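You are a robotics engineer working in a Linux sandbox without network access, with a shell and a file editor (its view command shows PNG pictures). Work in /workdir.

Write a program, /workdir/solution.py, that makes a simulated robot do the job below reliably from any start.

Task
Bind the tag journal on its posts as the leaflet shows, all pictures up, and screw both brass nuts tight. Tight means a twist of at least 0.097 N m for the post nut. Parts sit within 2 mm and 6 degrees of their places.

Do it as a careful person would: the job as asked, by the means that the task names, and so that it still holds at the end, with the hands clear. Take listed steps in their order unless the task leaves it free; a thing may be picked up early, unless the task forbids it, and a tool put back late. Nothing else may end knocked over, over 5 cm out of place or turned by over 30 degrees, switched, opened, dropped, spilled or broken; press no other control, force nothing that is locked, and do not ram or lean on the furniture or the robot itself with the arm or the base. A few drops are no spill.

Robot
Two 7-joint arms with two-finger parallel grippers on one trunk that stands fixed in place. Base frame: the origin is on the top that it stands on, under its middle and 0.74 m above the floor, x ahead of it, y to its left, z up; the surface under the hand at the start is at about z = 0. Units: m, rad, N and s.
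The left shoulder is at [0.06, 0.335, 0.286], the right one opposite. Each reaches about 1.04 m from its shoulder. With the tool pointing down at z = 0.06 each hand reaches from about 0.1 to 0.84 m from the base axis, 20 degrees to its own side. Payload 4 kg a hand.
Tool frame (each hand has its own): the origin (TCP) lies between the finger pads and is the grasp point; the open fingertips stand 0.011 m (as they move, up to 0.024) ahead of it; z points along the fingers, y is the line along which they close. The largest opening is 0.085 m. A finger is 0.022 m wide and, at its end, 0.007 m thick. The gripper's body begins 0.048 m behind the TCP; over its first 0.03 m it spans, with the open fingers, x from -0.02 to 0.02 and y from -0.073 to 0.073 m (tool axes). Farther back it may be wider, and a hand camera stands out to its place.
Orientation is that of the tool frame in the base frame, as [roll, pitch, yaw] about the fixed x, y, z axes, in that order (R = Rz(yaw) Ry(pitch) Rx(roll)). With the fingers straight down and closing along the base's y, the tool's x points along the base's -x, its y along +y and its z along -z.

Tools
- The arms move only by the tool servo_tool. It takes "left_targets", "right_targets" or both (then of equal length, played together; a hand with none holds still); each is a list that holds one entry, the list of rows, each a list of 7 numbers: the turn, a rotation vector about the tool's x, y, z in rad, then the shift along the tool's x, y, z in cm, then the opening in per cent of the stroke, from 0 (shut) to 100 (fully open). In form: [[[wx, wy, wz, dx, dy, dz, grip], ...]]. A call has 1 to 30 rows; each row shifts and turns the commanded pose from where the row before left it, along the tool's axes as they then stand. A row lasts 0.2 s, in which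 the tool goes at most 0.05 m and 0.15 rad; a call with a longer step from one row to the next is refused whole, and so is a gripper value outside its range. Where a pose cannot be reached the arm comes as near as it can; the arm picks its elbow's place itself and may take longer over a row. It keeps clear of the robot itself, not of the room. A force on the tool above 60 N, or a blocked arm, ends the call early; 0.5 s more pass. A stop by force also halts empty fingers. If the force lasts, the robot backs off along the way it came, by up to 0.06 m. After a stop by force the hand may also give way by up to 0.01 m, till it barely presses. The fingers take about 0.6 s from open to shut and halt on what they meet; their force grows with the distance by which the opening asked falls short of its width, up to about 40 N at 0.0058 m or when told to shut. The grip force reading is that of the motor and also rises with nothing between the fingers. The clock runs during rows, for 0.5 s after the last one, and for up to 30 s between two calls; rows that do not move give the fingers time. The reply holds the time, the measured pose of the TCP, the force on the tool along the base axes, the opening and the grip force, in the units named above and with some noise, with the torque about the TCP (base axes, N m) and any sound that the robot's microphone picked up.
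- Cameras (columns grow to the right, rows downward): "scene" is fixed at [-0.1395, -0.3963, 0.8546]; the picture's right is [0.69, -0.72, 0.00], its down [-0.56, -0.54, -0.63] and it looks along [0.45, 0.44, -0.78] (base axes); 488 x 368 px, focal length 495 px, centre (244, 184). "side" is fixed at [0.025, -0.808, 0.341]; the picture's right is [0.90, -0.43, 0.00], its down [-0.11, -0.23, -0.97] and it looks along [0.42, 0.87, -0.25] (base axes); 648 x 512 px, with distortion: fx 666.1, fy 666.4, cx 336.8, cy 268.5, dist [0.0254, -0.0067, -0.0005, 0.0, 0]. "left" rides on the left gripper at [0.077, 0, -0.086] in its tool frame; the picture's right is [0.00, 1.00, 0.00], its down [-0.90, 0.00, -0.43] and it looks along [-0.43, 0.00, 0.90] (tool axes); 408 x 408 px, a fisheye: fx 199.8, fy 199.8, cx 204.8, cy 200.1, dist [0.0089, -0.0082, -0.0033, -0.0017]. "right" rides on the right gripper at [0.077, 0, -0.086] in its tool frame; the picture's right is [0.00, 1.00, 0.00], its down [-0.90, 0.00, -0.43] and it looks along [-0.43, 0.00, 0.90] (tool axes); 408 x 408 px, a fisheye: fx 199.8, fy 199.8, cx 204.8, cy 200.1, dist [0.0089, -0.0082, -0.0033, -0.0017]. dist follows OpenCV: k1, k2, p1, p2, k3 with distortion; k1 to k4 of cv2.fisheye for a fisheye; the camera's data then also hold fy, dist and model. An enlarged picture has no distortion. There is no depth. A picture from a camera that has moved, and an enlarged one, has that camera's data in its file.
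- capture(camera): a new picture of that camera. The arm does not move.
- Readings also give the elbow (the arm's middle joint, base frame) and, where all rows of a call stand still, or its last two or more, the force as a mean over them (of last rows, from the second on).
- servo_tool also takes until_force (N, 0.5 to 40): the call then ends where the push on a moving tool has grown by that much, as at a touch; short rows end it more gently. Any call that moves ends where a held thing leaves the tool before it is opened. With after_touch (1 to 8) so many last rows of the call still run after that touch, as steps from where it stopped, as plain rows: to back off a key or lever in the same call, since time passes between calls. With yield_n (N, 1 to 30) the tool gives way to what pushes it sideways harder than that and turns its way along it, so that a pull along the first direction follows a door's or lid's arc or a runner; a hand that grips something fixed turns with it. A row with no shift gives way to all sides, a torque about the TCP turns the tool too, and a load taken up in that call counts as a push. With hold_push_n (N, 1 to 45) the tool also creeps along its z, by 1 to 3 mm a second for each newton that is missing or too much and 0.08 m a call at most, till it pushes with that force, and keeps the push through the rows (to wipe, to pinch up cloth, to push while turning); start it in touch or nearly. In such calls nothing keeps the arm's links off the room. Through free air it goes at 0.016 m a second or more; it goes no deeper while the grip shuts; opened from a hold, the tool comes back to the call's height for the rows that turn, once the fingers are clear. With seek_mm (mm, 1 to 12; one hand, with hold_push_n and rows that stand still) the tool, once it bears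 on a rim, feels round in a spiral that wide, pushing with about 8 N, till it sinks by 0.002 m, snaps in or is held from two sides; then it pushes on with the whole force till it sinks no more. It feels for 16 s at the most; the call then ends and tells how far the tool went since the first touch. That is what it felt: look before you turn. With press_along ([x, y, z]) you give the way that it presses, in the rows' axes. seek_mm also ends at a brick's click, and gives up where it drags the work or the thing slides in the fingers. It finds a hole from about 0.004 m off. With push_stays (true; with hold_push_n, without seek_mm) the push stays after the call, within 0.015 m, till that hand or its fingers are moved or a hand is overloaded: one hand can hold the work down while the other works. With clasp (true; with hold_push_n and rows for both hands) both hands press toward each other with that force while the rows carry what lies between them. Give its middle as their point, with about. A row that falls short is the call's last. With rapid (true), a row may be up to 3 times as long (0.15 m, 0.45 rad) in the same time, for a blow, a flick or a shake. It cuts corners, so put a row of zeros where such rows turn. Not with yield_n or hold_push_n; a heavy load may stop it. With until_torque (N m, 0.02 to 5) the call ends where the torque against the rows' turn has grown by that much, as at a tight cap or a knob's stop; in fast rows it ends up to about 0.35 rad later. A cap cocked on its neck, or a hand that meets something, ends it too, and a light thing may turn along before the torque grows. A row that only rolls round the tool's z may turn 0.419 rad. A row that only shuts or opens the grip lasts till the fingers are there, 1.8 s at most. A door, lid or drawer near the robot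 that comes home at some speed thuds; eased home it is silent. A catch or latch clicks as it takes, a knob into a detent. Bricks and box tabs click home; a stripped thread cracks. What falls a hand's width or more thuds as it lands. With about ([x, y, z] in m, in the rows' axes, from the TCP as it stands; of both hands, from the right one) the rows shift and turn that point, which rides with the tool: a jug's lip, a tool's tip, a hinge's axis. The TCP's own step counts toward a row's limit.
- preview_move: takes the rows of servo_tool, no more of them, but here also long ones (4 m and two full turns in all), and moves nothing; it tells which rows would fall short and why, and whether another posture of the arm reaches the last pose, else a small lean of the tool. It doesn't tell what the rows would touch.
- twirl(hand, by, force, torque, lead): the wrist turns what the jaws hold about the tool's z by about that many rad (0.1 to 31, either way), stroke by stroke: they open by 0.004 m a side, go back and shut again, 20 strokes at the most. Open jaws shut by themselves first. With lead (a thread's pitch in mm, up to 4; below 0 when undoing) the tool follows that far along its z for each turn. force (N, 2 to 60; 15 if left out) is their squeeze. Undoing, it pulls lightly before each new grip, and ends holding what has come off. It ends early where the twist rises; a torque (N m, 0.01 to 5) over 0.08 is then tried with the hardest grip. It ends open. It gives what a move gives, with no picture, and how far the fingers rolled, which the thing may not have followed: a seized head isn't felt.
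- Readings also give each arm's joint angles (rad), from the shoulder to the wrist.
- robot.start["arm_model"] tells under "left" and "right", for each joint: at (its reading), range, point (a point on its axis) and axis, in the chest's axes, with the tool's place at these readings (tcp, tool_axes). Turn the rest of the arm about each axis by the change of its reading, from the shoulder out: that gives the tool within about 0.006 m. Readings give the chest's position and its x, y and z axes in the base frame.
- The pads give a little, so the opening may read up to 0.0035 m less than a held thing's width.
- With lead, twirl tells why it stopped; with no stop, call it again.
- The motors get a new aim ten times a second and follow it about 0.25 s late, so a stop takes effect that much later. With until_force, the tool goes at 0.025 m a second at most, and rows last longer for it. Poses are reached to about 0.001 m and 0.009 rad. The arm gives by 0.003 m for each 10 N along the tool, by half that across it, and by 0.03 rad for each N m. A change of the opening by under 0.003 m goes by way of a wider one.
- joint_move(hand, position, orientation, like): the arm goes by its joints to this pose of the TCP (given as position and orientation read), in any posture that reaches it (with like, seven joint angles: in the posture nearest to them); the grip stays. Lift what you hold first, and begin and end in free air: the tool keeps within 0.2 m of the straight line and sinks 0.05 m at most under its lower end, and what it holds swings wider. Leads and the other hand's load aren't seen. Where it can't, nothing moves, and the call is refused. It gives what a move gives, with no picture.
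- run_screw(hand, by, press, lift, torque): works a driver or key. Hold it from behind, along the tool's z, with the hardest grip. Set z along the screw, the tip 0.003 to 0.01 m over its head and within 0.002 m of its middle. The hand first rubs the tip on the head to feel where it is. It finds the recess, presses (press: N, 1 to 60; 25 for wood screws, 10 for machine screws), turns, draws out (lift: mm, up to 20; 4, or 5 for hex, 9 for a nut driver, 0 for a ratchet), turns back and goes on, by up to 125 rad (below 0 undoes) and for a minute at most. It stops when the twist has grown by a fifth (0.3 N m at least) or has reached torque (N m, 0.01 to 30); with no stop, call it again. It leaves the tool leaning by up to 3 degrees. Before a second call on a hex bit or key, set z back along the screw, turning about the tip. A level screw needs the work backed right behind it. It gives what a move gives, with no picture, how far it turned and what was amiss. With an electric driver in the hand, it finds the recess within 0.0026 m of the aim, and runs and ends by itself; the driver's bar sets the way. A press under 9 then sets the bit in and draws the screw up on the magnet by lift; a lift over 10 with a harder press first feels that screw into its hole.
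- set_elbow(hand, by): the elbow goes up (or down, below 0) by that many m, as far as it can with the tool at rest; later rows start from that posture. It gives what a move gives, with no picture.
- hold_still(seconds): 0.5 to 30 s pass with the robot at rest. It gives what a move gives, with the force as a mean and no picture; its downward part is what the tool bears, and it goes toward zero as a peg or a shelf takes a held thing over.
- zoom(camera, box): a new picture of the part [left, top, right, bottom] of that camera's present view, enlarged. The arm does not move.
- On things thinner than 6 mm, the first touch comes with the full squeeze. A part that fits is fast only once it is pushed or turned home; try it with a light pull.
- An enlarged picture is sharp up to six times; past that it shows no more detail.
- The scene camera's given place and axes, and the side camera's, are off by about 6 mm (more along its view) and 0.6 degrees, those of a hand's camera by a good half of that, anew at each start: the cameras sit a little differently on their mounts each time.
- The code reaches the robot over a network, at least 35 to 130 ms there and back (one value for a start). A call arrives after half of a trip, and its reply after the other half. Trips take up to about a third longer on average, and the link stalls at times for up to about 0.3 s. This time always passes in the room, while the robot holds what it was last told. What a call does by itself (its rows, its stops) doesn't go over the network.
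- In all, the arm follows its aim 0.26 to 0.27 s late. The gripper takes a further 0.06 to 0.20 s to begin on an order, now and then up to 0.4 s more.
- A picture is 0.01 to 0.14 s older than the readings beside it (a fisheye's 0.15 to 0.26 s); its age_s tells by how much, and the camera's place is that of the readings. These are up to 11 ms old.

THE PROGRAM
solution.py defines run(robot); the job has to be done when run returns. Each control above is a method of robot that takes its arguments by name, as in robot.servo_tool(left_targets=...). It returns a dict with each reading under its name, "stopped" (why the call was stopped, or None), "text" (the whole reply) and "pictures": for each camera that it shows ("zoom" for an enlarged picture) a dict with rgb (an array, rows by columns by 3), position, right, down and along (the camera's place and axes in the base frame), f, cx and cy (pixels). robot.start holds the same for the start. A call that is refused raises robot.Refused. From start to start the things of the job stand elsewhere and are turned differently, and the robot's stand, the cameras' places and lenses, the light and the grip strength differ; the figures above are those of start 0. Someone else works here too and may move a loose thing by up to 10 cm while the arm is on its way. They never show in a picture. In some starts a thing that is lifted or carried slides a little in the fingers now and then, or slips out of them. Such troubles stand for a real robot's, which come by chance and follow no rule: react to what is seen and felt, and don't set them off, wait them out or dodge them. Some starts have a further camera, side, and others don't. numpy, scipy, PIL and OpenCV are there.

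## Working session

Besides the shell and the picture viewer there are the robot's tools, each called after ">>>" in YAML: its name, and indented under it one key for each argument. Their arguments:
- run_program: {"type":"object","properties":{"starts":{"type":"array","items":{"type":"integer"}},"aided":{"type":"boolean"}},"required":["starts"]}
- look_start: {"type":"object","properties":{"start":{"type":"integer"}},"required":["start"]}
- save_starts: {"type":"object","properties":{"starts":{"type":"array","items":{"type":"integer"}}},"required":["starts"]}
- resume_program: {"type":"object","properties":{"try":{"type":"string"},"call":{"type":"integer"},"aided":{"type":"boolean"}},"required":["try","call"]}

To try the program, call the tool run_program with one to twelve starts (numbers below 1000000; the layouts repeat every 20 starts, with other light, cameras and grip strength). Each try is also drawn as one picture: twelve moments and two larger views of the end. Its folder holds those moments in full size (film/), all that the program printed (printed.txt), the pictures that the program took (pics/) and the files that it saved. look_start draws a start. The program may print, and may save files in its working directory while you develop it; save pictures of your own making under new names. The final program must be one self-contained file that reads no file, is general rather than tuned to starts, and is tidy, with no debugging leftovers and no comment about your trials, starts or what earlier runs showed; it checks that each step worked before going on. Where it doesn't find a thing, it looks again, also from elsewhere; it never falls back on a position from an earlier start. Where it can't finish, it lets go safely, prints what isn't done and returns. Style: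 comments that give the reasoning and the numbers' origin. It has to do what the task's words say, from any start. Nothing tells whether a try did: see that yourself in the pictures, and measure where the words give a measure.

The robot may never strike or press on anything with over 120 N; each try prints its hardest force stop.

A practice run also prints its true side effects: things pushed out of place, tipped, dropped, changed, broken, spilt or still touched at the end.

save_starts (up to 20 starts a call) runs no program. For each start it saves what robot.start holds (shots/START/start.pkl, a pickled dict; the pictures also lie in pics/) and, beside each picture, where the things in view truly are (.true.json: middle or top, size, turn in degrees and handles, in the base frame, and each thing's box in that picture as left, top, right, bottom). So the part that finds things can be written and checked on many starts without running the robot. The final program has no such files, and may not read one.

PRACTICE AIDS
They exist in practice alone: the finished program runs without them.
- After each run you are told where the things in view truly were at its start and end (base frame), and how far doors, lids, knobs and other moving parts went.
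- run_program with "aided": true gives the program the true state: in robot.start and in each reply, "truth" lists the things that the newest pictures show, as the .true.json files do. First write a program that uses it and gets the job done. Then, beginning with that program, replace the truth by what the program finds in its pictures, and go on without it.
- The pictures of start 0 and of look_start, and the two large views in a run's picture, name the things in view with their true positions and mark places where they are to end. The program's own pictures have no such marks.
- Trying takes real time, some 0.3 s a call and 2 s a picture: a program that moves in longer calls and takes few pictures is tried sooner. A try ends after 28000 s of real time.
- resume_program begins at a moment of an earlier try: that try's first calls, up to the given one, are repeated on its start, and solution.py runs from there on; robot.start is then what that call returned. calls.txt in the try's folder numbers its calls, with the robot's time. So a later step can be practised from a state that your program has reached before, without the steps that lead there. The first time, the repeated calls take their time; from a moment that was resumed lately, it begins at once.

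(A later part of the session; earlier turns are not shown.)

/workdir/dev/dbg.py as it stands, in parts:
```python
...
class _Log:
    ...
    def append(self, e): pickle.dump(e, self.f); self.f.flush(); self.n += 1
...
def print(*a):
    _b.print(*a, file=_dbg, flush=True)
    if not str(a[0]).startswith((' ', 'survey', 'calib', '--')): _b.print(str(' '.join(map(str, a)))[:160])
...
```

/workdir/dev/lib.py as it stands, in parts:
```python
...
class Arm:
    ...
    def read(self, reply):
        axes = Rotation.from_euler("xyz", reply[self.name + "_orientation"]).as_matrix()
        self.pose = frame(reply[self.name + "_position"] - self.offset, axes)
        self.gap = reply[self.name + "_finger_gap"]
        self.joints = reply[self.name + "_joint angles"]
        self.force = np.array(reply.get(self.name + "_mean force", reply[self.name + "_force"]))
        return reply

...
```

```bash
cd /workdir/runs; sed -n '73,143p' 033_start88/debug.txt | cut -c1-200
```

```text
-- blue page block False 372.2
  fit#52+1 right blue p q=0.99 [264.7, 369.0, 20.5] rpy [0.1, -0.0, -89.3] | d [0.3, -0.3, 1.5] rpy [0.1, -0.0, 0.7]
  fit#53+2 right blue p q=0.99 [264.7, 369.0, 20.2] rpy [-0.0, -0.0, -89.3] | d [-0.1, -0.0, -0.3] rpy [-0.1, -0.0, -0.0]
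    right [('until_force', 5)] stop=None at [265.3, 361.3, 46.9] aim-err [0.5, -0.7, -0.0] goal [264.8, 362.0, 47.0] F [-0.7  0.5 -0.9] gap 0.0661
    right [('until_force', 3)] stop=None at [265.3, 362.2, 31.8] aim-err [0.5, -0.1, -0.2] goal [264.8, 362.3, 32.1] F [0.1 0.2 0.1] gap 0.0661
    gap asked 0.0000 got 0.0541 F [-0.1   0.11 -0.03] at [264.9, 361.9, 34.3] aim-err [0.1, -0.1, -0.6]
    picked t=398.4 cost 0.65 [264.8, 362.0, 35.0] rpy [-180.0, -5.7, 90.7] grip force 39.1
  jig#55 score 0.70 d [-4.5, 0.8, 0.0] rpy [0.0, -0.0, 2.7]
  fit#55+1 right blue p q=0.99 [295.5, 39.7, 84.8] rpy [-0.5, -0.3, -93.0] | d [0.2, 0.3, 1.3] rpy [-0.3, 0.0, -0.3]
    right [('until_force', 3)] stop=7 (right hand): TOUCH at [294.7, 32.8, 87.0] aim-err [0.5, -0.7, 0.0] goal [294.2, 33.4, 59.7] F [-0.2 -0.5 -0.1] gap 0.0541
    right [] stop=None at [295.2, 33.3, 87.0] aim-err [1.0, -0.2, 1.7] goal [294.2, 33.4, 85.3] F [0.3 0.4 3. ] gap 0.0541
    wiggle [-0.1, -1.8, 0.0] -> [295.2, 33.3, 87.0] F [0.3 0.4 3. ]
    right [('until_force', 3)] stop=2 (right hand): TOUCH at [295.0, 32.8, 87.1] aim-err [0.8, -0.7, 0.0] goal [294.2, 33.4, 59.7] F [ 0.  -0.3  2.2] gap 0.0541
    right [] stop=None at [294.4, 34.0, 86.9] aim-err [0.2, 0.5, 1.5] goal [294.2, 33.4, 85.4] F [0.  0.5 4.4] gap 0.0541
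    wiggle [1.9, -0.8, 0.0] -> [294.4, 34.0, 86.9] F [0.  0.5 4.4]
    right [('until_force', 3)] stop=2 (right hand): TOUCH at [294.4, 33.8, 87.0] aim-err [0.2, 0.3, 0.0] goal [294.2, 33.4, 59.7] F [-0.7  0.   1.8] gap 0.0541
    right [] stop=None at [294.8, 33.4, 86.9] aim-err [0.6, -0.1, 1.6] goal [294.2, 33.4, 85.3] F [-0.3  0.1  5.2] gap 0.0541
    wiggle [1.6, 1.6, 0.0] -> [294.8, 33.4, 86.9] F [-0.3  0.1  5.2]
    right [('until_force', 3)] stop=2 (right hand): TOUCH at [294.8, 33.0, 86.8] aim-err [0.6, -0.5, 0.0] goal [294.2, 33.4, 59.7] F [ 0.1 -0.7  0.5] gap 0.0541
    right [] stop=None at [295.1, 32.5, 86.9] aim-err [0.9, -1.0, 1.8] goal [294.2, 33.4, 85.1] F [-0.6 -1.7  5.4] gap 0.0541
    wiggle [-1.0, 2.3, 0.0] -> [295.1, 32.5, 86.9] F [-0.6 -1.7  5.4]
    right [('until_force', 3)] stop=1 (right hand): TOUCH at [294.9, 32.3, 87.0] aim-err [0.7, -1.2, 0.0] goal [294.2, 33.4, 59.7] F [-0.4 -0.7  0.9] gap 0.0541
    right [] stop=None at [294.7, 34.2, 86.6] aim-err [0.5, 0.7, 1.3] goal [294.2, 33.4, 85.3] F [-1.6  0.1  4.3] gap 0.0541
    wiggle [-2.8, -0.1, 0.0] -> [294.7, 34.2, 86.6] F [-1.6  0.1  4.3]
    right [('until_force', 3)] stop=2 (right hand): TOUCH at [294.4, 34.1, 86.8] aim-err [0.2, 0.6, 0.0] goal [294.2, 33.4, 59.7] F [-0.5 -0.3  1.8] gap 0.0541
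  fit#56+1 right blue p q=0.99 [295.4, 40.3, 82.1] rpy [-0.1, 0.1, -92.9] | d [-0.0, -0.0, -0.0] rpy [-0.0, 0.0, 0.1]
    right [('until_force', 3)] stop=7 (right hand): TOUCH at [294.5, 33.9, 86.8] aim-err [0.4, 0.3, 0.0] goal [294.2, 33.6, 59.8] F [ 0.  -0.5  0.5] gap 0.0541
    right [] stop=None at [294.7, 34.3, 86.7] aim-err [0.6, 0.7, 1.6] goal [294.2, 33.6, 85.1] F [-0.7  0.3  2.8] gap 0.0541
    wiggle [-0.1, -1.8, 0.0] -> [294.7, 34.3, 86.7] F [-0.7  0.3  2.8]
    right [('until_force', 3)] stop=2 (right hand): TOUCH at [294.7, 33.9, 86.7] aim-err [0.6, 0.3, 0.0] goal [294.2, 33.6, 59.8] F [-0.1 -0.7  0.5] gap 0.0541
    right [] stop=None at [293.8, 34.7, 86.7] aim-err [-0.3, 1.1, 1.7] goal [294.2, 33.6, 85.0] F [-0.9 -0.5  3.8] gap 0.0541
    wiggle [1.9, -0.8, 0.0] -> [293.8, 34.7, 86.7] F [-0.9 -0.5  3.8]
    right [('until_force', 3)] stop=2 (right hand): TOUCH at [293.8, 34.3, 86.8] aim-err [-0.3, 0.7, 0.0] goal [294.2, 33.6, 59.8] F [-0.6 -1.4  1.6] gap 0.0541
    wiggle [1.6, 1.6, 0.0] -> [294.5, 34.1, 84.4] F [ 0.9  1.4 -0.5]
    right [('until_force', 3)] stop=6 (right hand): TOUCH at [294.4, 34.3, 77.9] aim-err [0.3, 0.7, 0.0] goal [294.2, 33.6, 59.8] F [-0.1 -0.4  0.5] gap 0.0541
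    right [] stop=None at [294.9, 34.3, 77.8] aim-err [0.8, 0.7, 1.6] goal [294.2, 33.6, 76.2] F [-0.2 -0.3  6.3] gap 0.0541
    wiggle [-1.0, 2.3, 0.0] -> [294.9, 34.3, 77.8] F [-0.2 -0.3  6.3]
    right [('until_force', 3)] stop=2 (right hand): TOUCH at [294.9, 34.3, 77.9] aim-err [0.8, 0.7, 0.0] goal [294.2, 33.6, 59.8] F [1.  0.5 2.9] gap 0.0541
    right [] stop=None at [295.3, 34.7, 77.9] aim-err [1.2, 1.1, 1.7] goal [294.2, 33.6, 76.2] F [-0.1 -1.4  5.2] gap 0.0541
    wiggle [-2.8, -0.1, 0.0] -> [295.3, 34.7, 77.9] F [-0.1 -1.4  5.2]
    right [('until_force', 3)] stop=3 (right hand): TOUCH at [295.3, 34.3, 78.0] aim-err [1.2, 0.7, 0.0] goal [294.2, 33.6, 59.8] F [-0.4 -0.4  1.4] gap 0.0541
    right [] stop=None at [294.9, 34.7, 77.9] aim-err [0.8, 1.1, 1.6] goal [294.2, 33.6, 76.3] F [1.4 0.7 2.6] gap 0.0541
    wiggle [-1.0, -2.8, 0.0] -> [294.9, 34.7, 77.9] F [1.4 0.7 2.6]
    right [('until_force', 3)] stop=2 (right hand): TOUCH at [294.8, 34.1, 78.0] aim-err [0.7, 0.5, 0.0] goal [294.2, 33.6, 59.8] F [-0.1 -0.4  2.2] gap 0.0541
    right [] stop=None at [294.7, 34.9, 78.0] aim-err [0.6, 1.3, 1.7] goal [294.2, 33.6, 76.3] F [-0.6  0.2  5.3] gap 0.0541
    wiggle [2.3, -1.9, 0.0] -> [294.7, 34.9, 78.0] F [-0.6  0.2  5.3]
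    right [('until_force', 3)] stop=3 (right hand): TOUCH at [294.7, 34.6, 78.1] aim-err [0.6, 1.0, 0.0] goal [294.2, 33.6, 59.8] F [-0.4  0.2  1. ] gap 0.0541
    right [] stop=None at [294.4, 34.8, 78.0] aim-err [0.3, 1.2, 1.6] goal [294.2, 33.6, 76.4] F [ 0.  -0.1  4.3] gap 0.0541
    wiggle [2.6, 1.4, 0.0] -> [294.4, 34.8, 78.0] F [ 0.  -0.1  4.3]
    right [('until_force', 3)] stop=2 (right hand): TOUCH at [294.6, 34.1, 77.8] aim-err [0.5, 0.5, 0.0] goal [294.2, 33.6, 59.8] F [ 0.4 -1.5  1.5] gap 0.0541
Trouble (step 6, the blue page block): the blue page block did not go on the posts
    right [('until_force', 5)] stop=None at [265.0, 361.4, 47.5] aim-err [0.2, -0.6, 0.6] goal [264.8, 362.0, 47.0] F [-0.4  0.6  1.4] gap 0.0541
    right [('until_force', 3)] stop=10 (right hand): TOUCH at [265.2, 362.1, 33.9] aim-err [0.4, 0.1, 0.0] goal [264.8, 362.0, 15.0] F [-0.1  0.4  0.7] gap 0.0541
    gap asked 0.0641 got 0.0648 F [-0.27 -0.18  0.07] at [264.3, 362.1, 33.9] aim-err [-0.5, 0.1, 0.0]
survey (1,) leaflet [495.6, 49.5, -0.0] rpy [0.0, -0.0, 1.6]
-- blue page block True 542.3
  fit#69 blue page block NO COLOUR at [294.7, 40.4, 47.2] rpy [0.0, 0.0, -92.9]
  fit#70+1 right yellow q=0.54 [291.5, 44.5, 40.5] rpy [-0.0, -0.0, -91.4] | d [-4.0, -3.5, 0.3] rpy [-0.0, -0.0, 1.5]
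  fit#71+1 right yellow q=0.54 [291.4, 44.5, 40.5] rpy [-0.0, -0.0, -91.4] | d [-4.0, -3.5, 0.3] rpy [-0.0, -0.0, 1.6]
  fit#72+1 right blue p q=0.98 [265.2, 368.7, 20.5] rpy [0.0, -0.0, -89.3] | d [0.0, -1.3, 1.5] rpy [0.0, -0.0, 0.7]
  fit#73+2 right blue p q=0.99 [265.2, 368.6, 20.4] rpy [-0.0, 0.0, -89.3] | d [0.0, -0.1, -0.0] rpy [-0.0, 0.0, 0.0]
    right [('until_force', 5)] stop=None at [265.7, 360.7, 47.4] aim-err [0.5, -0.9, 0.2] goal [265.2, 361.6, 47.2] F [ 0.3 -1.3  0.8] gap 0.0666
    right [('until_force', 3)] stop=None at [265.5, 362.1, 32.2] aim-err [0.3, 0.2, -0.0] goal [265.2, 361.9, 32.3] F [0.2 0.  0.3] gap 0.0666
    gap asked 0.0000 got 0.0541 F [-0.15  0.15  0.25] at [265.6, 361.5, 35.6] aim-err [0.4, -0.1, 0.4]
    picked t=591.9 cost 0.65 [265.2, 361.6, 35.2] rpy [-180.0, -5.8, 90.7] grip force 38.4
  jig#75 score 0.71 d [0.0, 3.2, 0.1] rpy [0.0, -0.0, 1.0]
  fit#75+1 right blue p q=0.99 [291.6, 43.8, 82.7] rpy [-0.3, 0.1, -91.2] | d [0.2, 0.2, -0.2] rpy [-0.4, 0.1, 0.1]
    right [('until_force', 3)] stop=19 (right hand): TOUCH at [291.2, 38.0, 66.3] aim-err [0.2, 0.2, 0.0] goal [291.0, 37.8, 61.2] F [ 0.2 -0.5  0. ] gap 0.0541
    gap asked 0.0641 got 0.0641 F [-0.04 -0.16  0.07] at [291.2, 38.1, 66.3] aim-err [0.2, 0.3, 0.0]
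  fit#76+1 right blue p q=0.93 [292.0, 44.5, 49.0] rpy [-0.0, -0.1, -91.1] | d [-0.0, 0.6, 1.8] rpy [-0.0, -0.1, 0.3]
  fit#77+1 right blue p q=0.92 [292.1, 44.5, 48.9] rpy [-0.0, -0.1, -91.1] | d [-0.0, 0.6, 1.7] rpy [-0.0, -0.1, 0.3]
```

```bash
cd /workdir/runs; sed -n '1,72p' 033_start88/debug.txt | grep -v "until_force', 5\|gap asked" | cut -c1-190; cd ../dev; cat > p4.py <<'E'
import glob,re,collections
C=collections.defaultdict(list)
for f in sorted(glob.glob('../runs/03[0-3]*/debug.txt')):
    for blk in re.split(r'^-- ',open(f).read(),flags=re.M)[1:]:
        blk=blk.split('\nsurvey')[0]
        if 'jig#' not in blk: continue
        name=blk.split()[0]; name='page' if name in('pink','yellow','blue','orange') else name
        C[name].append((blk.count('wiggle ['),'did not go on' in blk,f.split('/')[2]))
for k,v in C.items():
    print(k,len(v),sorted(collections.Counter(n for n,_,_ in v).items()),[r for n,t,r in v if t])
E
python3 p4.py
```

```text
calibrate right 7 0.97 [1.7, -0.6, 7.0, -3.1, -0.8, -5.2] [295.5, -50.5, 29.2] rpy [0.0, 0.0, 90.1]
calibrate left 7 0.99 [-0.0, 3.6, -6.6, -2.9, 7.2, 3.6] [294.7, -51.3, 28.2] rpy [0.0, 0.0, 90.0]
survey () leaflet [495.6, 49.5, -0.0] rpy [0.0, -0.0, 1.6]
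-- pink page block False 135.1
  fit#26+1 right pink p q=0.98 [266.3, 225.0, 20.5] rpy [-0.0, -0.1, -89.3] | d [1.0, -1.3, 1.5] rpy [-0.0, -0.1, 0.7]
  fit#27+2 right pink p q=0.99 [266.4, 225.0, 20.6] rpy [0.1, 0.0, -89.3] | d [-0.1, 0.0, 0.1] rpy [0.1, 0.1, 0.0]
    right [('until_force', 3)] stop=None at [265.7, 219.9, 30.9] aim-err [-0.7, -0.2, -0.5] goal [266.4, 220.0, 31.4] F [-1.   0.6 -0.2] gap 0.0658
    picked t=167.1 cost 0.51 [266.4, 220.0, 34.3] rpy [179.9, -0.0, 90.7] grip force 39.1
  jig#29 score 0.70 d [-3.4, 0.6, 0.1] rpy [-0.0, -0.0, -0.5]
  fit#29+1 right pink p q=0.96 [295.6, 41.5, 82.9] rpy [0.1, -0.0, -89.3] | d [-0.1, 0.4, -0.1] rpy [-0.1, -0.1, 0.4]
    right [('until_force', 3)] stop=11 (right hand): TOUCH at [294.5, 36.1, 78.1] aim-err [-0.5, -0.3, 0.0] goal [295.0, 36.4, 46.1] F [ 0.1 -0.7 -0.6] gap 0.0537
    wiggle [0.0, -1.8, 0.0] -> [295.0, 37.1, 76.1] F [ 0.2 -0.4  0.2]
    right [('until_force', 3)] stop=16 (right hand): TOUCH at [295.0, 36.5, 50.3] aim-err [0.0, 0.1, 0.0] goal [295.0, 36.4, 46.1] F [-0.5  0.3  0.6] gap 0.0537
  fit#30+1 right pink p q=0.91 [295.4, 41.9, 33.5] rpy [0.0, -0.0, -90.2] | d [-0.4, -0.0, 0.2] rpy [0.0, -0.0, -0.2]
  fit#31+1 right pink p q=0.94 [295.4, 41.9, 33.4] rpy [0.0, -0.0, -90.2] | d [-0.4, 0.0, 0.2] rpy [0.0, -0.0, -0.2]
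-- spacer strip False 192.1
  fit#32+1 right spacer q=0.82 [270.4, -167.3, 19.4] rpy [-0.1, -0.0, 90.0] | d [-0.5, 1.2, 0.4] rpy [-0.1, -0.0, 0.0]
  fit#33+2 right spacer q=0.86 [270.6, -167.4, 19.5] rpy [-0.0, 0.0, 90.1] | d [-0.0, -0.3, 0.1] rpy [0.1, 0.0, 0.1]
    right [('until_force', 3)] stop=None at [270.2, -167.2, 37.8] aim-err [-0.4, 0.1, -0.3] goal [270.6, -167.4, 38.1] F [ 0.5 -0.7  0.5] gap 0.0258
    picked t=216.6 cost 0.18 [270.6, -167.4, 38.6] rpy [180.0, -0.0, 0.1] grip force 38.7
  jig#35 score 0.88 d [-0.2, 3.8, -0.0] rpy [0.0, -0.0, 0.0]
  fit#35+1 right spacer q=0.97 [295.2, 42.3, 82.2] rpy [-0.2, 0.1, 90.2] | d [0.1, -0.5, -0.2] rpy [-0.2, 0.0, 0.3]
    right [('until_force', 3)] stop=12 (right hand): TOUCH at [294.1, 41.7, 82.3] aim-err [-0.7, -0.3, 0.0] goal [294.8, 42.0, 54.5] F [0.  0.1 1.3] gap 0.014
    wiggle [0.0, 1.8, 0.0] -> [294.5, 41.6, 81.0] F [-0.2 -0.4  0.3]
    right [('until_force', 3)] stop=14 (right hand): TOUCH at [294.5, 42.3, 58.1] aim-err [-0.3, 0.3, 0.0] goal [294.8, 42.0, 54.5] F [-0.4 -1.   1.2] gap 0.014
  fit#36+1 right spacer q=0.82 [294.6, 41.2, 35.9] rpy [-0.0, -0.0, -90.3] | d [0.8, -0.7, -0.4] rpy [-0.0, -0.0, -0.1]
  fit#37 pink page block NO COLOUR at [295.4, 41.9, 33.2] rpy [0.0, 0.0, -90.2]
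-- yellow page block False 241.3
  fit#38+1 left yellow q=0.96 [387.7, 369.9, 19.0] rpy [0.1, -0.1, -89.3] | d [1.3, -1.4, 0.0] rpy [0.1, -0.1, 0.7]
  fit#39+2 left yellow q=0.99 [387.7, 369.8, 19.0] rpy [0.1, -0.2, -89.4] | d [0.1, -0.0, -0.1] rpy [0.0, -0.1, -0.0]
    left [('until_force', 3)] stop=None at [388.1, 365.1, 29.7] aim-err [0.4, 0.3, -0.1] goal [387.7, 364.9, 29.8] F [0.7 0.2 0.9] gap 0.0663
    picked t=279.4 cost 0.43 [387.7, 364.9, 32.7] rpy [-179.9, -0.2, -89.4] grip force 38.3
  jig#41 score 0.78 d [3.0, 1.0, -0.0] rpy [-0.0, 0.0, 0.5]
  fit#41+1 left yellow q=0.85 [293.5, 40.9, 83.3] rpy [0.2, -0.2, -90.7] | d [0.9, 0.0, 0.1] rpy [0.1, -0.1, -0.4]
    left [('until_force', 3)] stop=23 (left hand): TOUCH at [294.3, 37.7, 55.3] aim-err [-0.4, 0.7, 0.0] goal [294.6, 37.1, 51.9] F [-1.  -0.2  0. ] gap 0.0539
  fit#42+1 left yellow q=0.95 [293.9, 41.4, 39.1] rpy [0.0, 0.0, -91.2] | d [-0.3, -0.7, -0.1] rpy [0.0, 0.0, -0.9]
  fit#43+1 left yellow q=0.96 [294.0, 41.3, 39.2] rpy [0.0, -0.0, -91.2] | d [-0.2, -0.6, -0.0] rpy [0.0, -0.0, -0.9]
-- spacer strip False 258.0
  fit#44+1 right spacer q=0.72 [270.6, -213.5, 19.3] rpy [-0.1, -0.0, 90.0] | d [-0.6, 1.0, 0.3] rpy [-0.1, -0.0, -0.0]
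  fit#45+2 right spacer q=0.76 [270.4, -213.3, 19.0] rpy [0.4, -0.0, 90.1] | d [0.1, 0.2, -0.4] rpy [0.5, -0.0, 0.1]
    right [('until_force', 3)] stop=None at [270.2, -213.1, 36.4] aim-err [-0.3, 0.2, -1.1] goal [270.6, -213.3, 37.5] F [ 0.9  0.5 -0.1] gap 0.0259
    picked t=329.0 cost 0.18 [270.6, -213.3, 38.1] rpy [-180.0, 0.4, 0.1] grip force 38.6
  jig#47 score 0.99 d [1.3, 4.0, 0.0] rpy [-0.0, -0.0, 1.0]
  fit#47+1 right spacer q=0.97 [294.8, 42.1, 84.6] rpy [-0.6, -0.2, 89.0] | d [-0.2, -0.4, 1.0] rpy [-0.5, 0.0, 0.1]
    right [('until_force', 3)] stop=12 (right hand): TOUCH at [294.5, 42.4, 81.1] aim-err [0.1, 0.1, 0.0] goal [294.5, 42.3, 60.4] F [ 0.7  0.3 -0.1] gap 0.0143
    right [] stop=None at [294.3, 42.4, 80.9] aim-err [-0.1, 0.1, 1.5] goal [294.5, 42.3, 79.4] F [ 0.1 -0.2  4.7] gap 0.0143
    wiggle [0.0, 1.8, 0.0] -> [294.3, 42.4, 80.9] F [ 0.1 -0.2  4.7]
    right [('until_force', 3)] stop=3 (right hand): TOUCH at [294.1, 42.1, 81.0] aim-err [-0.3, -0.2, 0.0] goal [294.5, 42.3, 60.4] F [ 0.5 -1.5  1. ] gap 0.0143
    right [] stop=None at [295.1, 42.4, 81.1] aim-err [0.7, 0.1, 1.8] goal [294.5, 42.3, 79.3] F [ 1.4 -1.1  4.5] gap 0.0143
    wiggle [-1.9, 0.8, 0.0] -> [295.1, 42.4, 81.1] F [ 1.4 -1.1  4.5]
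    right [('until_force', 3)] stop=3 (right hand): TOUCH at [294.9, 42.3, 81.2] aim-err [0.5, 0.0, 0.0] goal [294.5, 42.3, 60.4] F [-0.2 -0.5  0.6] gap 0.0143
    right [] stop=None at [294.3, 42.4, 80.9] aim-err [-0.1, 0.1, 1.4] goal [294.5, 42.3, 79.5] F [0.6 0.  4. ] gap 0.0143
    wiggle [-1.6, -1.7, 0.0] -> [294.3, 42.4, 80.9] F [0.6 0.  4. ]
    right [('until_force', 3)] stop=3 (right hand): TOUCH at [294.0, 42.0, 81.0] aim-err [-0.4, -0.3, 0.0] goal [294.5, 42.3, 60.4] F [-0.8 -0.7  1.6] gap 0.0143
    wiggle [1.1, -2.3, 0.0] -> [293.8, 42.5, 78.9] F [ 0.2 -0.4 -0.7]
    right [('until_force', 3)] stop=9 (right hand): TOUCH at [294.0, 42.4, 65.5] aim-err [-0.4, 0.1, 0.0] goal [294.5, 42.3, 60.4] F [-0.6  0.3  0. ] gap 0.0143
  fit#48+1 right spacer q=0.70 [295.8, 41.6, 43.0] rpy [-0.0, -0.0, -91.1] | d [0.5, 1.0, -0.2] rpy [-0.0, -0.0, 0.0]
  fit#49+1 right spacer q=0.69 [295.8, 41.6, 43.0] rpy [-0.0, -0.0, -91.1] | d [0.5, 1.0, -0.2] rpy [-0.0, -0.0, 0.0]
  fit#50+1 right yellow q=0.53 [294.7, 40.4, 40.5] rpy [-0.0, -0.0, -92.9] | d [1.8, -0.0, 0.3] rpy [-0.0, -0.0, -1.8]
  fit#51+1 right yellow q=0.53 [294.7, 40.4, 40.5] rpy [-0.0, -0.0, -92.9] | d [1.8, -0.0, 0.2] rpy [-0.0, -0.0, -1.8]
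page 164 [(0, 49), (1, 62), (2, 37), (3, 10), (4, 2), (5, 3), (13, 1)] ['033_start88']
spacer 171 [(0, 44), (1, 42), (2, 41), (3, 10), (4, 6), (5, 7), (6, 5), (7, 6), (8, 2), (10, 2), (12, 6)] ['030_start24', '030_start28', '030_start28', '030_start28', '030_start28', '030_start28']
front 42 [(0, 21), (1, 15), (2, 5), (10, 1)] ['033_start105']
leather 41 [(0, 32), (1, 7), (2, 1), (5, 1)] []
```

```bash
cd /workdir/runs; for r in 108; do echo "== $r"; awk '/^survey/{n++} n>=2' 033_start$r/debug.txt | grep -v "until_force', 5\|gap asked\|stop=None\|wiggle\|postnut\|front  q" | cut -c1-210; done; for r in 80 34; do echo "== $r"; grep -A14 "^Trouble" 033_start$r/debug.txt | grep -v "until_force', 5\|gap asked\|stop=None\|wiggle" | cut -c1-200; done
```

```text
== 108
survey () leaflet [497.7, 51.3, -0.0] rpy [-0.0, -0.0, 1.0]
  nut#103 right guess [325.3, -461.2, 19.0] -> ([319.0, -469.5, 11.0], 0, [-0.0, -0.0, 1.0]) [0.93] [0, 0]
    picked t=729.3 cost 0.06 [319.0, -469.5, 33.6] rpy [180.0, 0.0, -30.0] grip force 19.7
  jig#105 score 0.78 d [-0.6, -2.0, 0.0] rpy [0.0, -0.0, -0.1]
  heldnut#105 q=0.86 [312.9, 41.2, 88.5] d [-0.2, 0.1, -0.3]
    right [('until_force', 2)] stop=7 (right hand): TOUCH at [312.8, 41.1, 98.9] aim-err [-0.4, 0.0, 0.0] goal [313.2, 41.0, 94.8] F [-0.1 -0.4  0.3] gap 0.0147
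    right [('until_force', 2)] stop=3 (right hand): TOUCH at [312.4, 40.9, 98.8] aim-err [-0.8, -0.2, 0.0] goal [313.2, 41.0, 94.8] F [0.1 0.  0.8] gap 0.0147
    right [('until_force', 2)] stop=2 (right hand): TOUCH at [312.7, 41.0, 98.6] aim-err [-0.5, -0.1, 0.0] goal [313.2, 41.0, 94.8] F [0.5 0.4 1.6] gap 0.0147
    right [('until_force', 2)] stop=3 (right hand): TOUCH at [312.8, 41.4, 98.5] aim-err [-0.4, 0.3, 0.0] goal [313.2, 41.0, 94.8] F [0.4 0.3 0.7] gap 0.0147
    twirl 31 0.11 -> False [313.1, 40.4, 94.8] |fingers rolled: 16.406|strokes: 6
    twirl 31 0.11 -> False [313.6, 41.1, 91.6] |fingers rolled: 16.406|strokes: 6
    twirl 31 0.11 -> True [314.6, 40.4, 91.2] |fingers rolled: 1.222|strokes: 3|stopped: the twist at the wrist rose to the torque asked for
    twirl 1.0 0.135 -> False [314.1, 41.0, 91.4] |fingers rolled: 0.995|strokes: 2
  nut#118 right guess [314.3, 56.2, 34.0] -> ([313.8, 41.3, 68.5], 0, [0.0, -0.0, 1.0]) [0.31, 0.47, 0.29, 0.34, 0.21, 0.55, 0.3, 0.44, 0.3, 0.75, 0.49, 0.59, 0.36, 0.45, 0.48, 0.41, 0.47, 0.47] [0, 0]
  nut#120 right guess [331.8, 32.8, 34.0] -> ([313.9, 41.4, 69.3], 0, [0.0, -0.0, 1.0]) [0.23, 0.27, 0.3, 0.3, 0.3, 0.24, 0.28, 0.28, 0.22, 0.75, 0.53, 0.39, 0.36, 0.44, 0.47, 0.41, 0.38, 0.48] [0, 0]
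  nut#122 right guess [288.3, 56.2, 34.0] -> None [0.26, 0.39, 0.22, 0.23, 0.29, 0.4, 0.25, 0.36, 0.26] None
  nut#124 right guess [254.3, 32.2, 34.0] -> None [0.39, 0.4, 0.31, 0.53, 0.34, 0.45, 0.41, 0.43, 0.4] None
  nut#126 right guess [294.3, 32.2, 34.0] -> ([313.6, 41.3, 68.5], 0, [0.0, -0.0, 1.0]) [0.82] [0, 0]
  nut#128 left guess [329.8, -45.2, 34.0] -> None [0.35, 0.46, 0.31, 0.34, 0.31, 0.39, 0.29, 0.38, 0.35, 0.29, 0.33, 0.26, 0.39, 0.26, 0.31, 0.31, 0.38, 0.28] None
  nut#130 right guess [316.3, 64.2, 73.5] -> ([313.9, 41.3, 68.6], 0, [0.0, -0.0, 1.0]) [0.81] [0, 0]
  nut#132 right guess [286.3, 44.2, 73.5] -> ([313.8, 41.2, 68.6], 0, [0.0, -0.0, 1.0]) [0.35, 0.61, 0.34, 0.42, 0.28, 0.66, 0.31, 0.39, 0.36, 0.78, 0.4, 0.35, 0.39, 0.44, 0.35, 0.32, 0.37, 0.39] [0, 0]
  nut#134 left guess [323.8, -65.2, 73.5] -> None [0.33, 0.42, 0.29, 0.25, 0.31, 0.48, 0.32, 0.3, 0.33, 0.31, 0.46, 0.26, 0.38, 0.32, 0.36, 0.28, 0.32, 0.34] None
Trouble (screw on the second nut): no loose nut was found within reach
survey (1,) leaflet [497.7, 51.3, -0.0] rpy [-0.0, -0.0, 1.0]
  nut#151 right guess [489.1, -385.4, 19.0] -> ([490.9, -392.6, 8.8], 2, [-0.0, 0.0, 1.0]) [0.89] [1, 1]
  work place right (0, np.float64(0.0), np.float64(-0.62), np.float64(0.62)) (array([ 0.5   , -0.5   ,  0.0074]), np.float64(-1.0471975511965983)) 1.9
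    picked t=1203.4 cost 0.02 [490.9, -392.6, 31.4] rpy [180.0, 0.0, -0.0] grip force 20.2
    right [('until_force', 3)] stop=11 (right hand): TOUCH at [500.0, -500.4, 30.8] aim-err [-0.1, -0.3, 0.0] goal [500.1, -500.2, 17.7] F [-0.6  0.4  0.5] gap 0.015
    right [('until_force', 2)] stop=6 (right hand): TOUCH at [506.5, -509.6, 26.8] aim-err [0.7, 0.6, 0.0] goal [505.8, -510.2, 20.7] F [-0.3  0.1  0.8] gap 0.0199
    right [('until_force', 2)] stop=12 (right hand): TOUCH at [494.4, -490.0, 27.3] aim-err [0.5, -0.2, 0.0] goal [493.9, -489.8, 22.8] F [-0.3 -0.1  0.3] gap 0.0147
    right [('until_force', 2)] stop=6 (right hand): TOUCH at [507.2, -510.7, 26.9] aim-err [0.5, 0.2, 0.0] goal [506.6, -511.0, 19.8] F [0.8 0.8 0.5] gap 0.0199
    right [('until_force', 2)] stop=10 (right hand): TOUCH at [495.3, -490.7, 31.5] aim-err [0.6, -0.3, -0.0] goal [494.6, -490.4, 22.9] F [-0.3  0.5  0.8] gap 0.0142
  nut#153 right guess [501.4, -501.4, 7.8] -> ([501.3, -499.6, 5.1], 0, [-0.0, -0.0, 1.0]) [0.93] [0, 0]
    picked t=1296.6 cost 0.01 [501.3, -499.6, 27.7] rpy [180.0, 0.0, -30.0] grip force 20.0
  jig#155 score 0.85 d [-0.7, -2.7, 0.0] rpy [0.0, -0.0, 0.1]
  heldnut#155 q=0.90 [278.8, 41.7, 91.8] d [0.3, -0.2, 1.3]
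    right [('until_force', 2)] stop=9 (right hand): TOUCH at [277.2, 42.4, 94.5] aim-err [0.8, 0.1, 0.0] goal [276.4, 42.3, 91.8] F [ 0.6 -0.7 -0.8] gap 0.0148
    twirl 31 0.11 -> False [280.6, 42.7, 92.2] |fingers rolled: 16.232|strokes: 6
    twirl 31 0.11 -> False [280.4, 42.3, 92.0] |fingers rolled: 16.232|strokes: 6
    twirl 31 0.11 -> True [280.0, 41.8, 92.2] |fingers rolled: 2.409|strokes: 3|stopped: the twist at the wrist rose to the torque asked for
    twirl 1.0 0.135 -> True [279.7, 41.8, 92.2] |fingers rolled: 0.14|strokes: 2|stopped: the twist at the wrist rose to the torque asked for
    twirl 31 0.11 -> True [316.7, 41.6, 91.8] |fingers rolled: 0.035|strokes: 2|stopped: the twist at the wrist rose to the torque asked for
    twirl 1.0 0.135 -> True [316.1, 41.0, 92.1] |fingers rolled: 0.628|strokes: 2|stopped: the twist at the wrist rose to the torque asked for
The journal is bound and both nuts are tight.
  peak MB 189 cpu 103
== 80
Trouble (screw on the first nut): the left arm stopped: stopped in row 28 (left hand): the held thing left the tool; the commanded pose is now the measured one
survey (1,) leaflet [500.4, 39.7, -0.0] rpy [0.0, 0.0, -0.7]
  postnut#117 q=0.30 [317.3, 39.5, 67.1] d [0.9, -0.6, 0.3]
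  fit#119+1 right front  q=0.87 [296.5, 38.9, 60.2] rpy [0.0, 0.0, -90.4] | d [-0.5, 0.4, -0.3] rpy [0.0, 0.0, 0.0]
  nut#120 left guess [259.6, -146.6, 19.0] -> ([255.3, -145.7, 13.3], 1, [-0.2, 1.0, 0.0]) [0.3, 0.59, 0.59, 0.75, 0.72, 0.53, 0.56, 0.57, 0.57] [0, 0]
  work place left (0, np.float64(0.0), np.float64(-0.62), np.float64(0.62)) (array([0.47  , 0.49  , 0.0074]), np.float64(0.5235987755982978)) 1.6
    left [('until_force', 3)] stop=7 (left hand): TOUCH at [254.8, -145.4, 39.6] aim-err [-0.4, 0.3, -0.0] goal [255.3, -145.7, 35.4] F [-0.5  0.5 -0.4] gap 0.0263
    left [('until_force', 3)] stop=6 (left hand): TOUCH at [253.6, -140.5, 39.4] aim-err [-0.2, -0.6, -0.0] goal [253.8, -139.9, 35.4] F [0.2 0.2 1.5] gap 0.0263
    left [('until_force', 3)] stop=6 (left hand): TOUCH at [256.9, -152.1, 39.6] aim-err [0.2, -0.5, -0.0] goal [256.7, -151.6, 35.4] F [ 0.  -0.8  0.7] gap 0.0263
    left [('until_force', 3)] stop=7 (left hand): TOUCH at [255.4, -145.8, 39.5] aim-err [0.2, -0.1, 0.0] goal [255.3, -145.7, 35.4] F [0.2 0.3 1. ] gap 0.0263
== 34
Trouble (screw on the second nut): the left arm stopped: stopped in row 30 (left hand): the held thing left the tool; the commanded pose is now the measured one
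survey (1,) leaflet [491.2, 178.3, -0.0] rpy [0.0, -0.0, -3.1]
  postnut#139 q=0.35 [275.5, 238.7, 63.8] d [-0.8, -2.4, -3.4]
  fit#141+1 right front  q=0.96 [293.3, 239.7, 60.4] rpy [0.0, 0.0, -90.3] | d [0.1, -0.1, -0.2] rpy [0.0, 0.0, 0.1]
  nut#142 right guess [254.7, 63.8, 19.0] -> ([248.0, 61.4, 14.6], 0, [0.0, -0.0, 1.0]) [0.88] [0, 0]
    picked t=1182.0 cost 0.02 [248.0, 61.4, 37.2] rpy [180.0, 0.0, 60.0] grip force 27.9
  jig#144 score 0.76 d [1.6, -0.9, 0.1] rpy [0.0, -0.0, -1.2]
  heldnut#144 q=0.89 [275.5, 239.1, 89.4] d [-0.2, -0.4, -0.3]
    right [('until_force', 2)] stop=10 (right hand): TOUCH at [274.4, 239.9, 97.1] aim-err [-0.6, -0.0, 0.0] goal [275.0, 239.9, 94.8] F [ 0.1  0.4 -0.4] gap 0.0145
  postnut#145 q=0.80 [273.7, 239.5, 72.6] d [-0.7, -0.9, -0.7]
```

```bash
cd /workdir/runs; for r in 103 105 107; do echo "== $r"; grep -A16 "^Trouble" 033_start$r/debug.txt | grep -v "until_force', 5\|gap asked\|\[\] stop=None\|wiggle" | cut -c1-170; done; grep -c "NO COLOUR" 033*/debug.txt | tr '\n' ' '
```

```text
== 103
Trouble (step 4, the yellow page block): the left arm stopped: stopped in row 22 (left hand): the held thing left the tool; the commanded pose is now the measured one
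survey (1,) leaflet [452.7, 307.0, 0.0] rpy [0.0, 0.0, -1.5]
-- yellow page block True 349.2
  fit#53 yellow page block NO COLOUR at [244.7, 241.2, 40.7] rpy [0.0, 0.0, -88.9]
  fit#54+1 right pink p q=0.98 [244.9, 240.4, 33.8] rpy [0.0, -0.0, -88.9] | d [0.8, 0.2, 0.1] rpy [0.0, -0.0, 0.0]
  fit#55+1 left yellow q=0.60 [291.5, 455.8, 1.4] rpy [0.3, 0.1, -88.6] | d [1.9, -5.7, -17.6] rpy [0.3, 0.1, 1.4]
  fit#56+1 left yellow q=1.00 [296.2, 455.3, 20.1] rpy [14.0, 0.4, -88.7] | d [2.4, -1.1, 1.1] rpy [14.0, 0.4, 1.3]
  fit#57+2 left yellow q=0.97 [296.0, 455.5, 20.0] rpy [13.8, 0.6, -88.7] | d [-0.2, -0.2, -0.1] rpy [-0.2, 0.3, -0.1]
    left [('until_force', 3)] stop=8 (left hand): TOUCH at [293.3, 455.9, 35.1] aim-err [0.6, 0.4, 0.0] goal [292.8, 455.4, 32.9] F [1.  0.1 1.9] gap 0.0664
    picked t=411.4 cost 0.73 [292.2, 456.2, 35.7] rpy [165.7, 16.0, 87.1] grip force 37.8
    left [('until_force', 3)] stop=7 (left hand): TOUCH at [217.3, 457.0, 39.2] aim-err [-0.3, 0.0, -0.0] goal [217.7, 457.1, 17.3] F [-0.3  0.8  0.1] gap 0.0539
== 105
Trouble (step 10, the front cover): the front cover did not go on the posts
    left [('until_force', 3)] stop=9 (left hand): TOUCH at [391.5, -72.9, 32.2] aim-err [-0.5, 0.4, -0.0] goal [391.9, -73.4, 13.1] F [ 0.1 -0.9  0.1] gap 0.0578
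survey (1,) leaflet [497.3, 160.5, -0.0] rpy [-0.0, -0.0, 0.3]
-- front cover True 743.7
  fit#95 front cover NO COLOUR at [294.3, 144.9, 60.3] rpy [0.0, 0.0, -89.5]
  fit#96+1 right orange q=0.86 [295.5, 144.1, 54.1] rpy [0.0, 0.0, -90.1] | d [0.8, 1.1, -0.2] rpy [0.0, 0.0, -0.5]
  fit#97+1 left front  q=1.00 [391.6, -67.7, 19.2] rpy [-0.1, -0.1, -89.4] | d [-1.4, -0.5, 0.2] rpy [-0.1, -0.1, 0.6]
  fit#98+2 left front  q=1.00 [391.5, -67.8, 19.3] rpy [-0.1, -0.2, -89.4] | d [0.0, -0.1, 0.1] rpy [0.0, -0.2, -0.0]
    left [('until_force', 3)] stop=None at [390.6, -72.8, 29.2] aim-err [-1.0, -0.1, -0.7] goal [391.5, -72.7, 30.0] F [-0.5  0.  -0.4] gap 0.0701
    picked t=790.3 cost 0.46 [391.6, -72.7, 33.2] rpy [179.9, -0.2, -89.4] grip force 20.4
  jig#100 score 0.79 d [6.8, 0.3, -0.0] rpy [-0.0, -0.0, 0.3]
  fit#101+1 left front  q=0.87 [295.3, 143.6, 83.2] rpy [0.2, 0.9, -90.0] | d [0.9, -0.1, 0.7] rpy [0.2, 0.5, -0.1]
--
Trouble (step 11, the leather strip): the left arm stopped: stopped in row 24 (left hand): the held thing left the tool; the commanded pose is now the measured one
survey (1,) leaflet [497.3, 160.5, -0.0] rpy [-0.0, -0.0, 0.3]
-- leather strip True 886.3
  fit#122 leather strip NO COLOUR at [295.0, 140.8, 63.3] rpy [0.0, 0.0, -89.8]
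  fit#123+1 right front  q=0.96 [295.1, 140.8, 59.9] rpy [0.0, 0.0, -89.8] | d [0.0, 0.1, -0.4] rpy [0.0, 0.0, -0.0]
  fit#124+1 left leathe q=0.68 [277.8, -51.6, 6.9] rpy [-0.3, 0.0, 93.3] | d [2.4, 5.5, -12.1] rpy [-0.3, 0.0, 3.3]
  fit#125+1 left leathe q=0.78 [277.3, -51.8, 7.5] rpy [-7.8, 0.1, 91.0] | d [2.2, 6.0, -11.5] rpy [-7.8, 0.1, 1.0]
  fit#126+2 left leathe q=0.56 [280.8, -54.8, 17.0] rpy [-12.4, -0.2, 89.7] | d [-3.0, -4.8, 9.0] rpy [-4.6, -0.1, -1.3]
  fit#128+2 left leathe q=0.57 [280.9, -54.8, 17.1] rpy [-12.5, -0.2, 89.7] | d [-3.0, -4.8, 9.0] rpy [-4.7, -0.1, -1.3]
    left [('until_force', 3)] stop=None at [276.5, -54.6, 35.7] aim-err [-0.4, 0.2, 0.6] goal [276.8, -54.8, 35.2] F [-0.2 -0.1 -0.1] gap 0.0261
    picked t=931.8 cost 0.19 [276.7, -54.8, 35.7] rpy [-179.8, -12.4, -0.3] grip force 20.8
  jig#130 score 0.73 d [-0.9, 3.0, 0.0] rpy [-0.0, 0.0, 0.1]
  fit#130+1 left leathe q=0.98 [294.8, 141.6, 82.7] rpy [0.8, 0.2, 89.8] | d [-0.0, -0.0, -0.2] rpy [0.6, -0.0, -0.3]
== 107
Trouble (step 5, the spacer strip): the left arm stopped: stopped in row 11 (left hand): the held thing left the tool; the commanded pose is now the measured one
survey (1,) leaflet [457.3, 132.1, 0.0] rpy [0.0, -0.0, -1.1]
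-- spacer strip True 373.3
  fit#59 spacer strip NO COLOUR at [245.4, 141.0, 43.8] rpy [0.0, 0.0, -90.1]
  fit#60+1 right yellow q=1.00 [245.4, 140.9, 40.7] rpy [0.0, -0.0, -90.2] | d [0.1, 0.0, -0.1] rpy [0.0, -0.0, -0.0]
  fit#61+1 left spacer q=0.79 [215.9, -44.1, 18.5] rpy [-0.3, -0.0, 89.3] | d [0.9, 2.7, -0.5] rpy [-0.3, -0.0, -0.7]
  fit#62+2 left spacer q=0.82 [215.8, -43.9, 17.9] rpy [0.3, 0.0, 89.5] | d [0.2, 0.2, -0.6] rpy [0.6, 0.0, 0.1]
    left [('until_force', 3)] stop=None at [215.4, -43.5, 36.3] aim-err [-0.5, 0.5, -0.1] goal [215.9, -43.9, 36.5] F [ 0.  -0.2  0.2] gap 0.0261
    picked t=421.9 cost 0.27 [215.9, -43.9, 37.0] rpy [180.0, 0.3, -0.6] grip force 22.6
  jig#64 score 0.87 d [1.2, 3.8, 0.0] rpy [0.0, -0.0, 0.2]
  fit#64+1 left spacer q=0.98 [244.9, 141.4, 82.3] rpy [0.1, -0.1, 89.7] | d [-0.2, -0.5, 0.2] rpy [-0.1, 0.0, 0.0]
    left [('until_force', 3)] stop=21 (left hand): TOUCH at [243.3, 141.9, 63.4] aim-err [-0.4, 0.3, 0.0] goal [243.7, 141.7, 60.1] F [-0.5 -0.1  0.3] gap 0.0142
  fit#65+1 left spacer q=0.81 [243.9, 141.3, 41.7] rpy [-0.0, 0.0, -90.4] | d [-0.0, -0.3, -0.5] rpy [-0.0, 0.0, -0.1]
--
Trouble (step 6, the blue page block): the right arm stopped: stopped in row 10 (right hand): the held thing left the tool; the commanded pose is now the measured one
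survey (1,) leaflet [457.3, 132.1, 0.0] rpy [0.0, -0.0, -1.1]
-- blue page block True 503.8
  fit#82 blue page block NO COLOUR at [245.1, 140.7, 47.8] rpy [0.0, 0.0, -90.0]
  fit#83+1 right yellow q=1.00 [245.2, 140.9, 40.7] rpy [0.0, -0.0, -90.0] | d [-0.2, 0.1, -0.1] rpy [0.0, -0.0, 0.0]
  fit#84+1 right blue p q=0.98 [220.4, 461.9, 20.6] rpy [0.0, 0.2, -85.7] | d [1.9, 4.2, 1.6] rpy [0.0, 0.2, -3.2]
  fit#85+2 right blue p q=0.98 [220.4, 461.8, 20.7] rpy [0.1, 0.3, -85.7] | d [0.0, 0.0, 0.1] rpy [0.1, 0.1, 0.0]
    right [('until_force', 3)] stop=None at [221.4, 450.5, 35.1] aim-err [0.1, 0.5, 0.7] goal [221.3, 450.0, 34.4] F [ 0.   0.2 -0.4] gap 0.0663
    picked t=559.5 cost 0.97 [221.4, 448.9, 37.1] rpy [179.9, -23.2, 94.3] grip force 22.8
  jig#87 score 0.71 d [-2.6, -0.4, 0.0] rpy [-0.0, 0.0, 0.4]
  fit#87+1 right blue p q=0.83 [245.2, 140.4, 83.6] rpy [-0.4, 0.0, -90.3] | d [0.8, 0.5, -0.3] rpy [-0.4, 0.0, -0.4]
    right [('until_force', 3)] stop=19 (right hand): TOUCH at [245.6, 128.9, 64.0] aim-err [0.9, -0.0, 0.0] goal [244.6, 128.9, 63.5] F [ 0.1 -0.1  0.6] gap 0.0537
  fit#88+1 right blue p q=0.96 [245.7, 140.9, 47.4] rpy [0.0, 0.0, -90.1] | d [-0.0, 0.5, -0.4] rpy [0.0, 0.0, -0.1]
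  fit#89+1 right blue p q=0.96 [245.7, 140.9, 47.5] rpy [0.0, 0.0, -90.1] | d [-0.0, 0.5, -0.3] rpy [0.0, 0.0, -0.1]
033_start103/debug.txt:1 033_start104/debug.txt:0 033_start105/debug.txt:2 033_start106/debug.txt:0 033_start107/debug.txt:2 033_start108/debug.txt:0 033_start109/debug.txt:0 033_start114/debug.txt:7 033_start34/debug.txt:0 033_start80/debug.txt:0 033_start84/debug.txt:1 033_start88/debug.txt:12 
```

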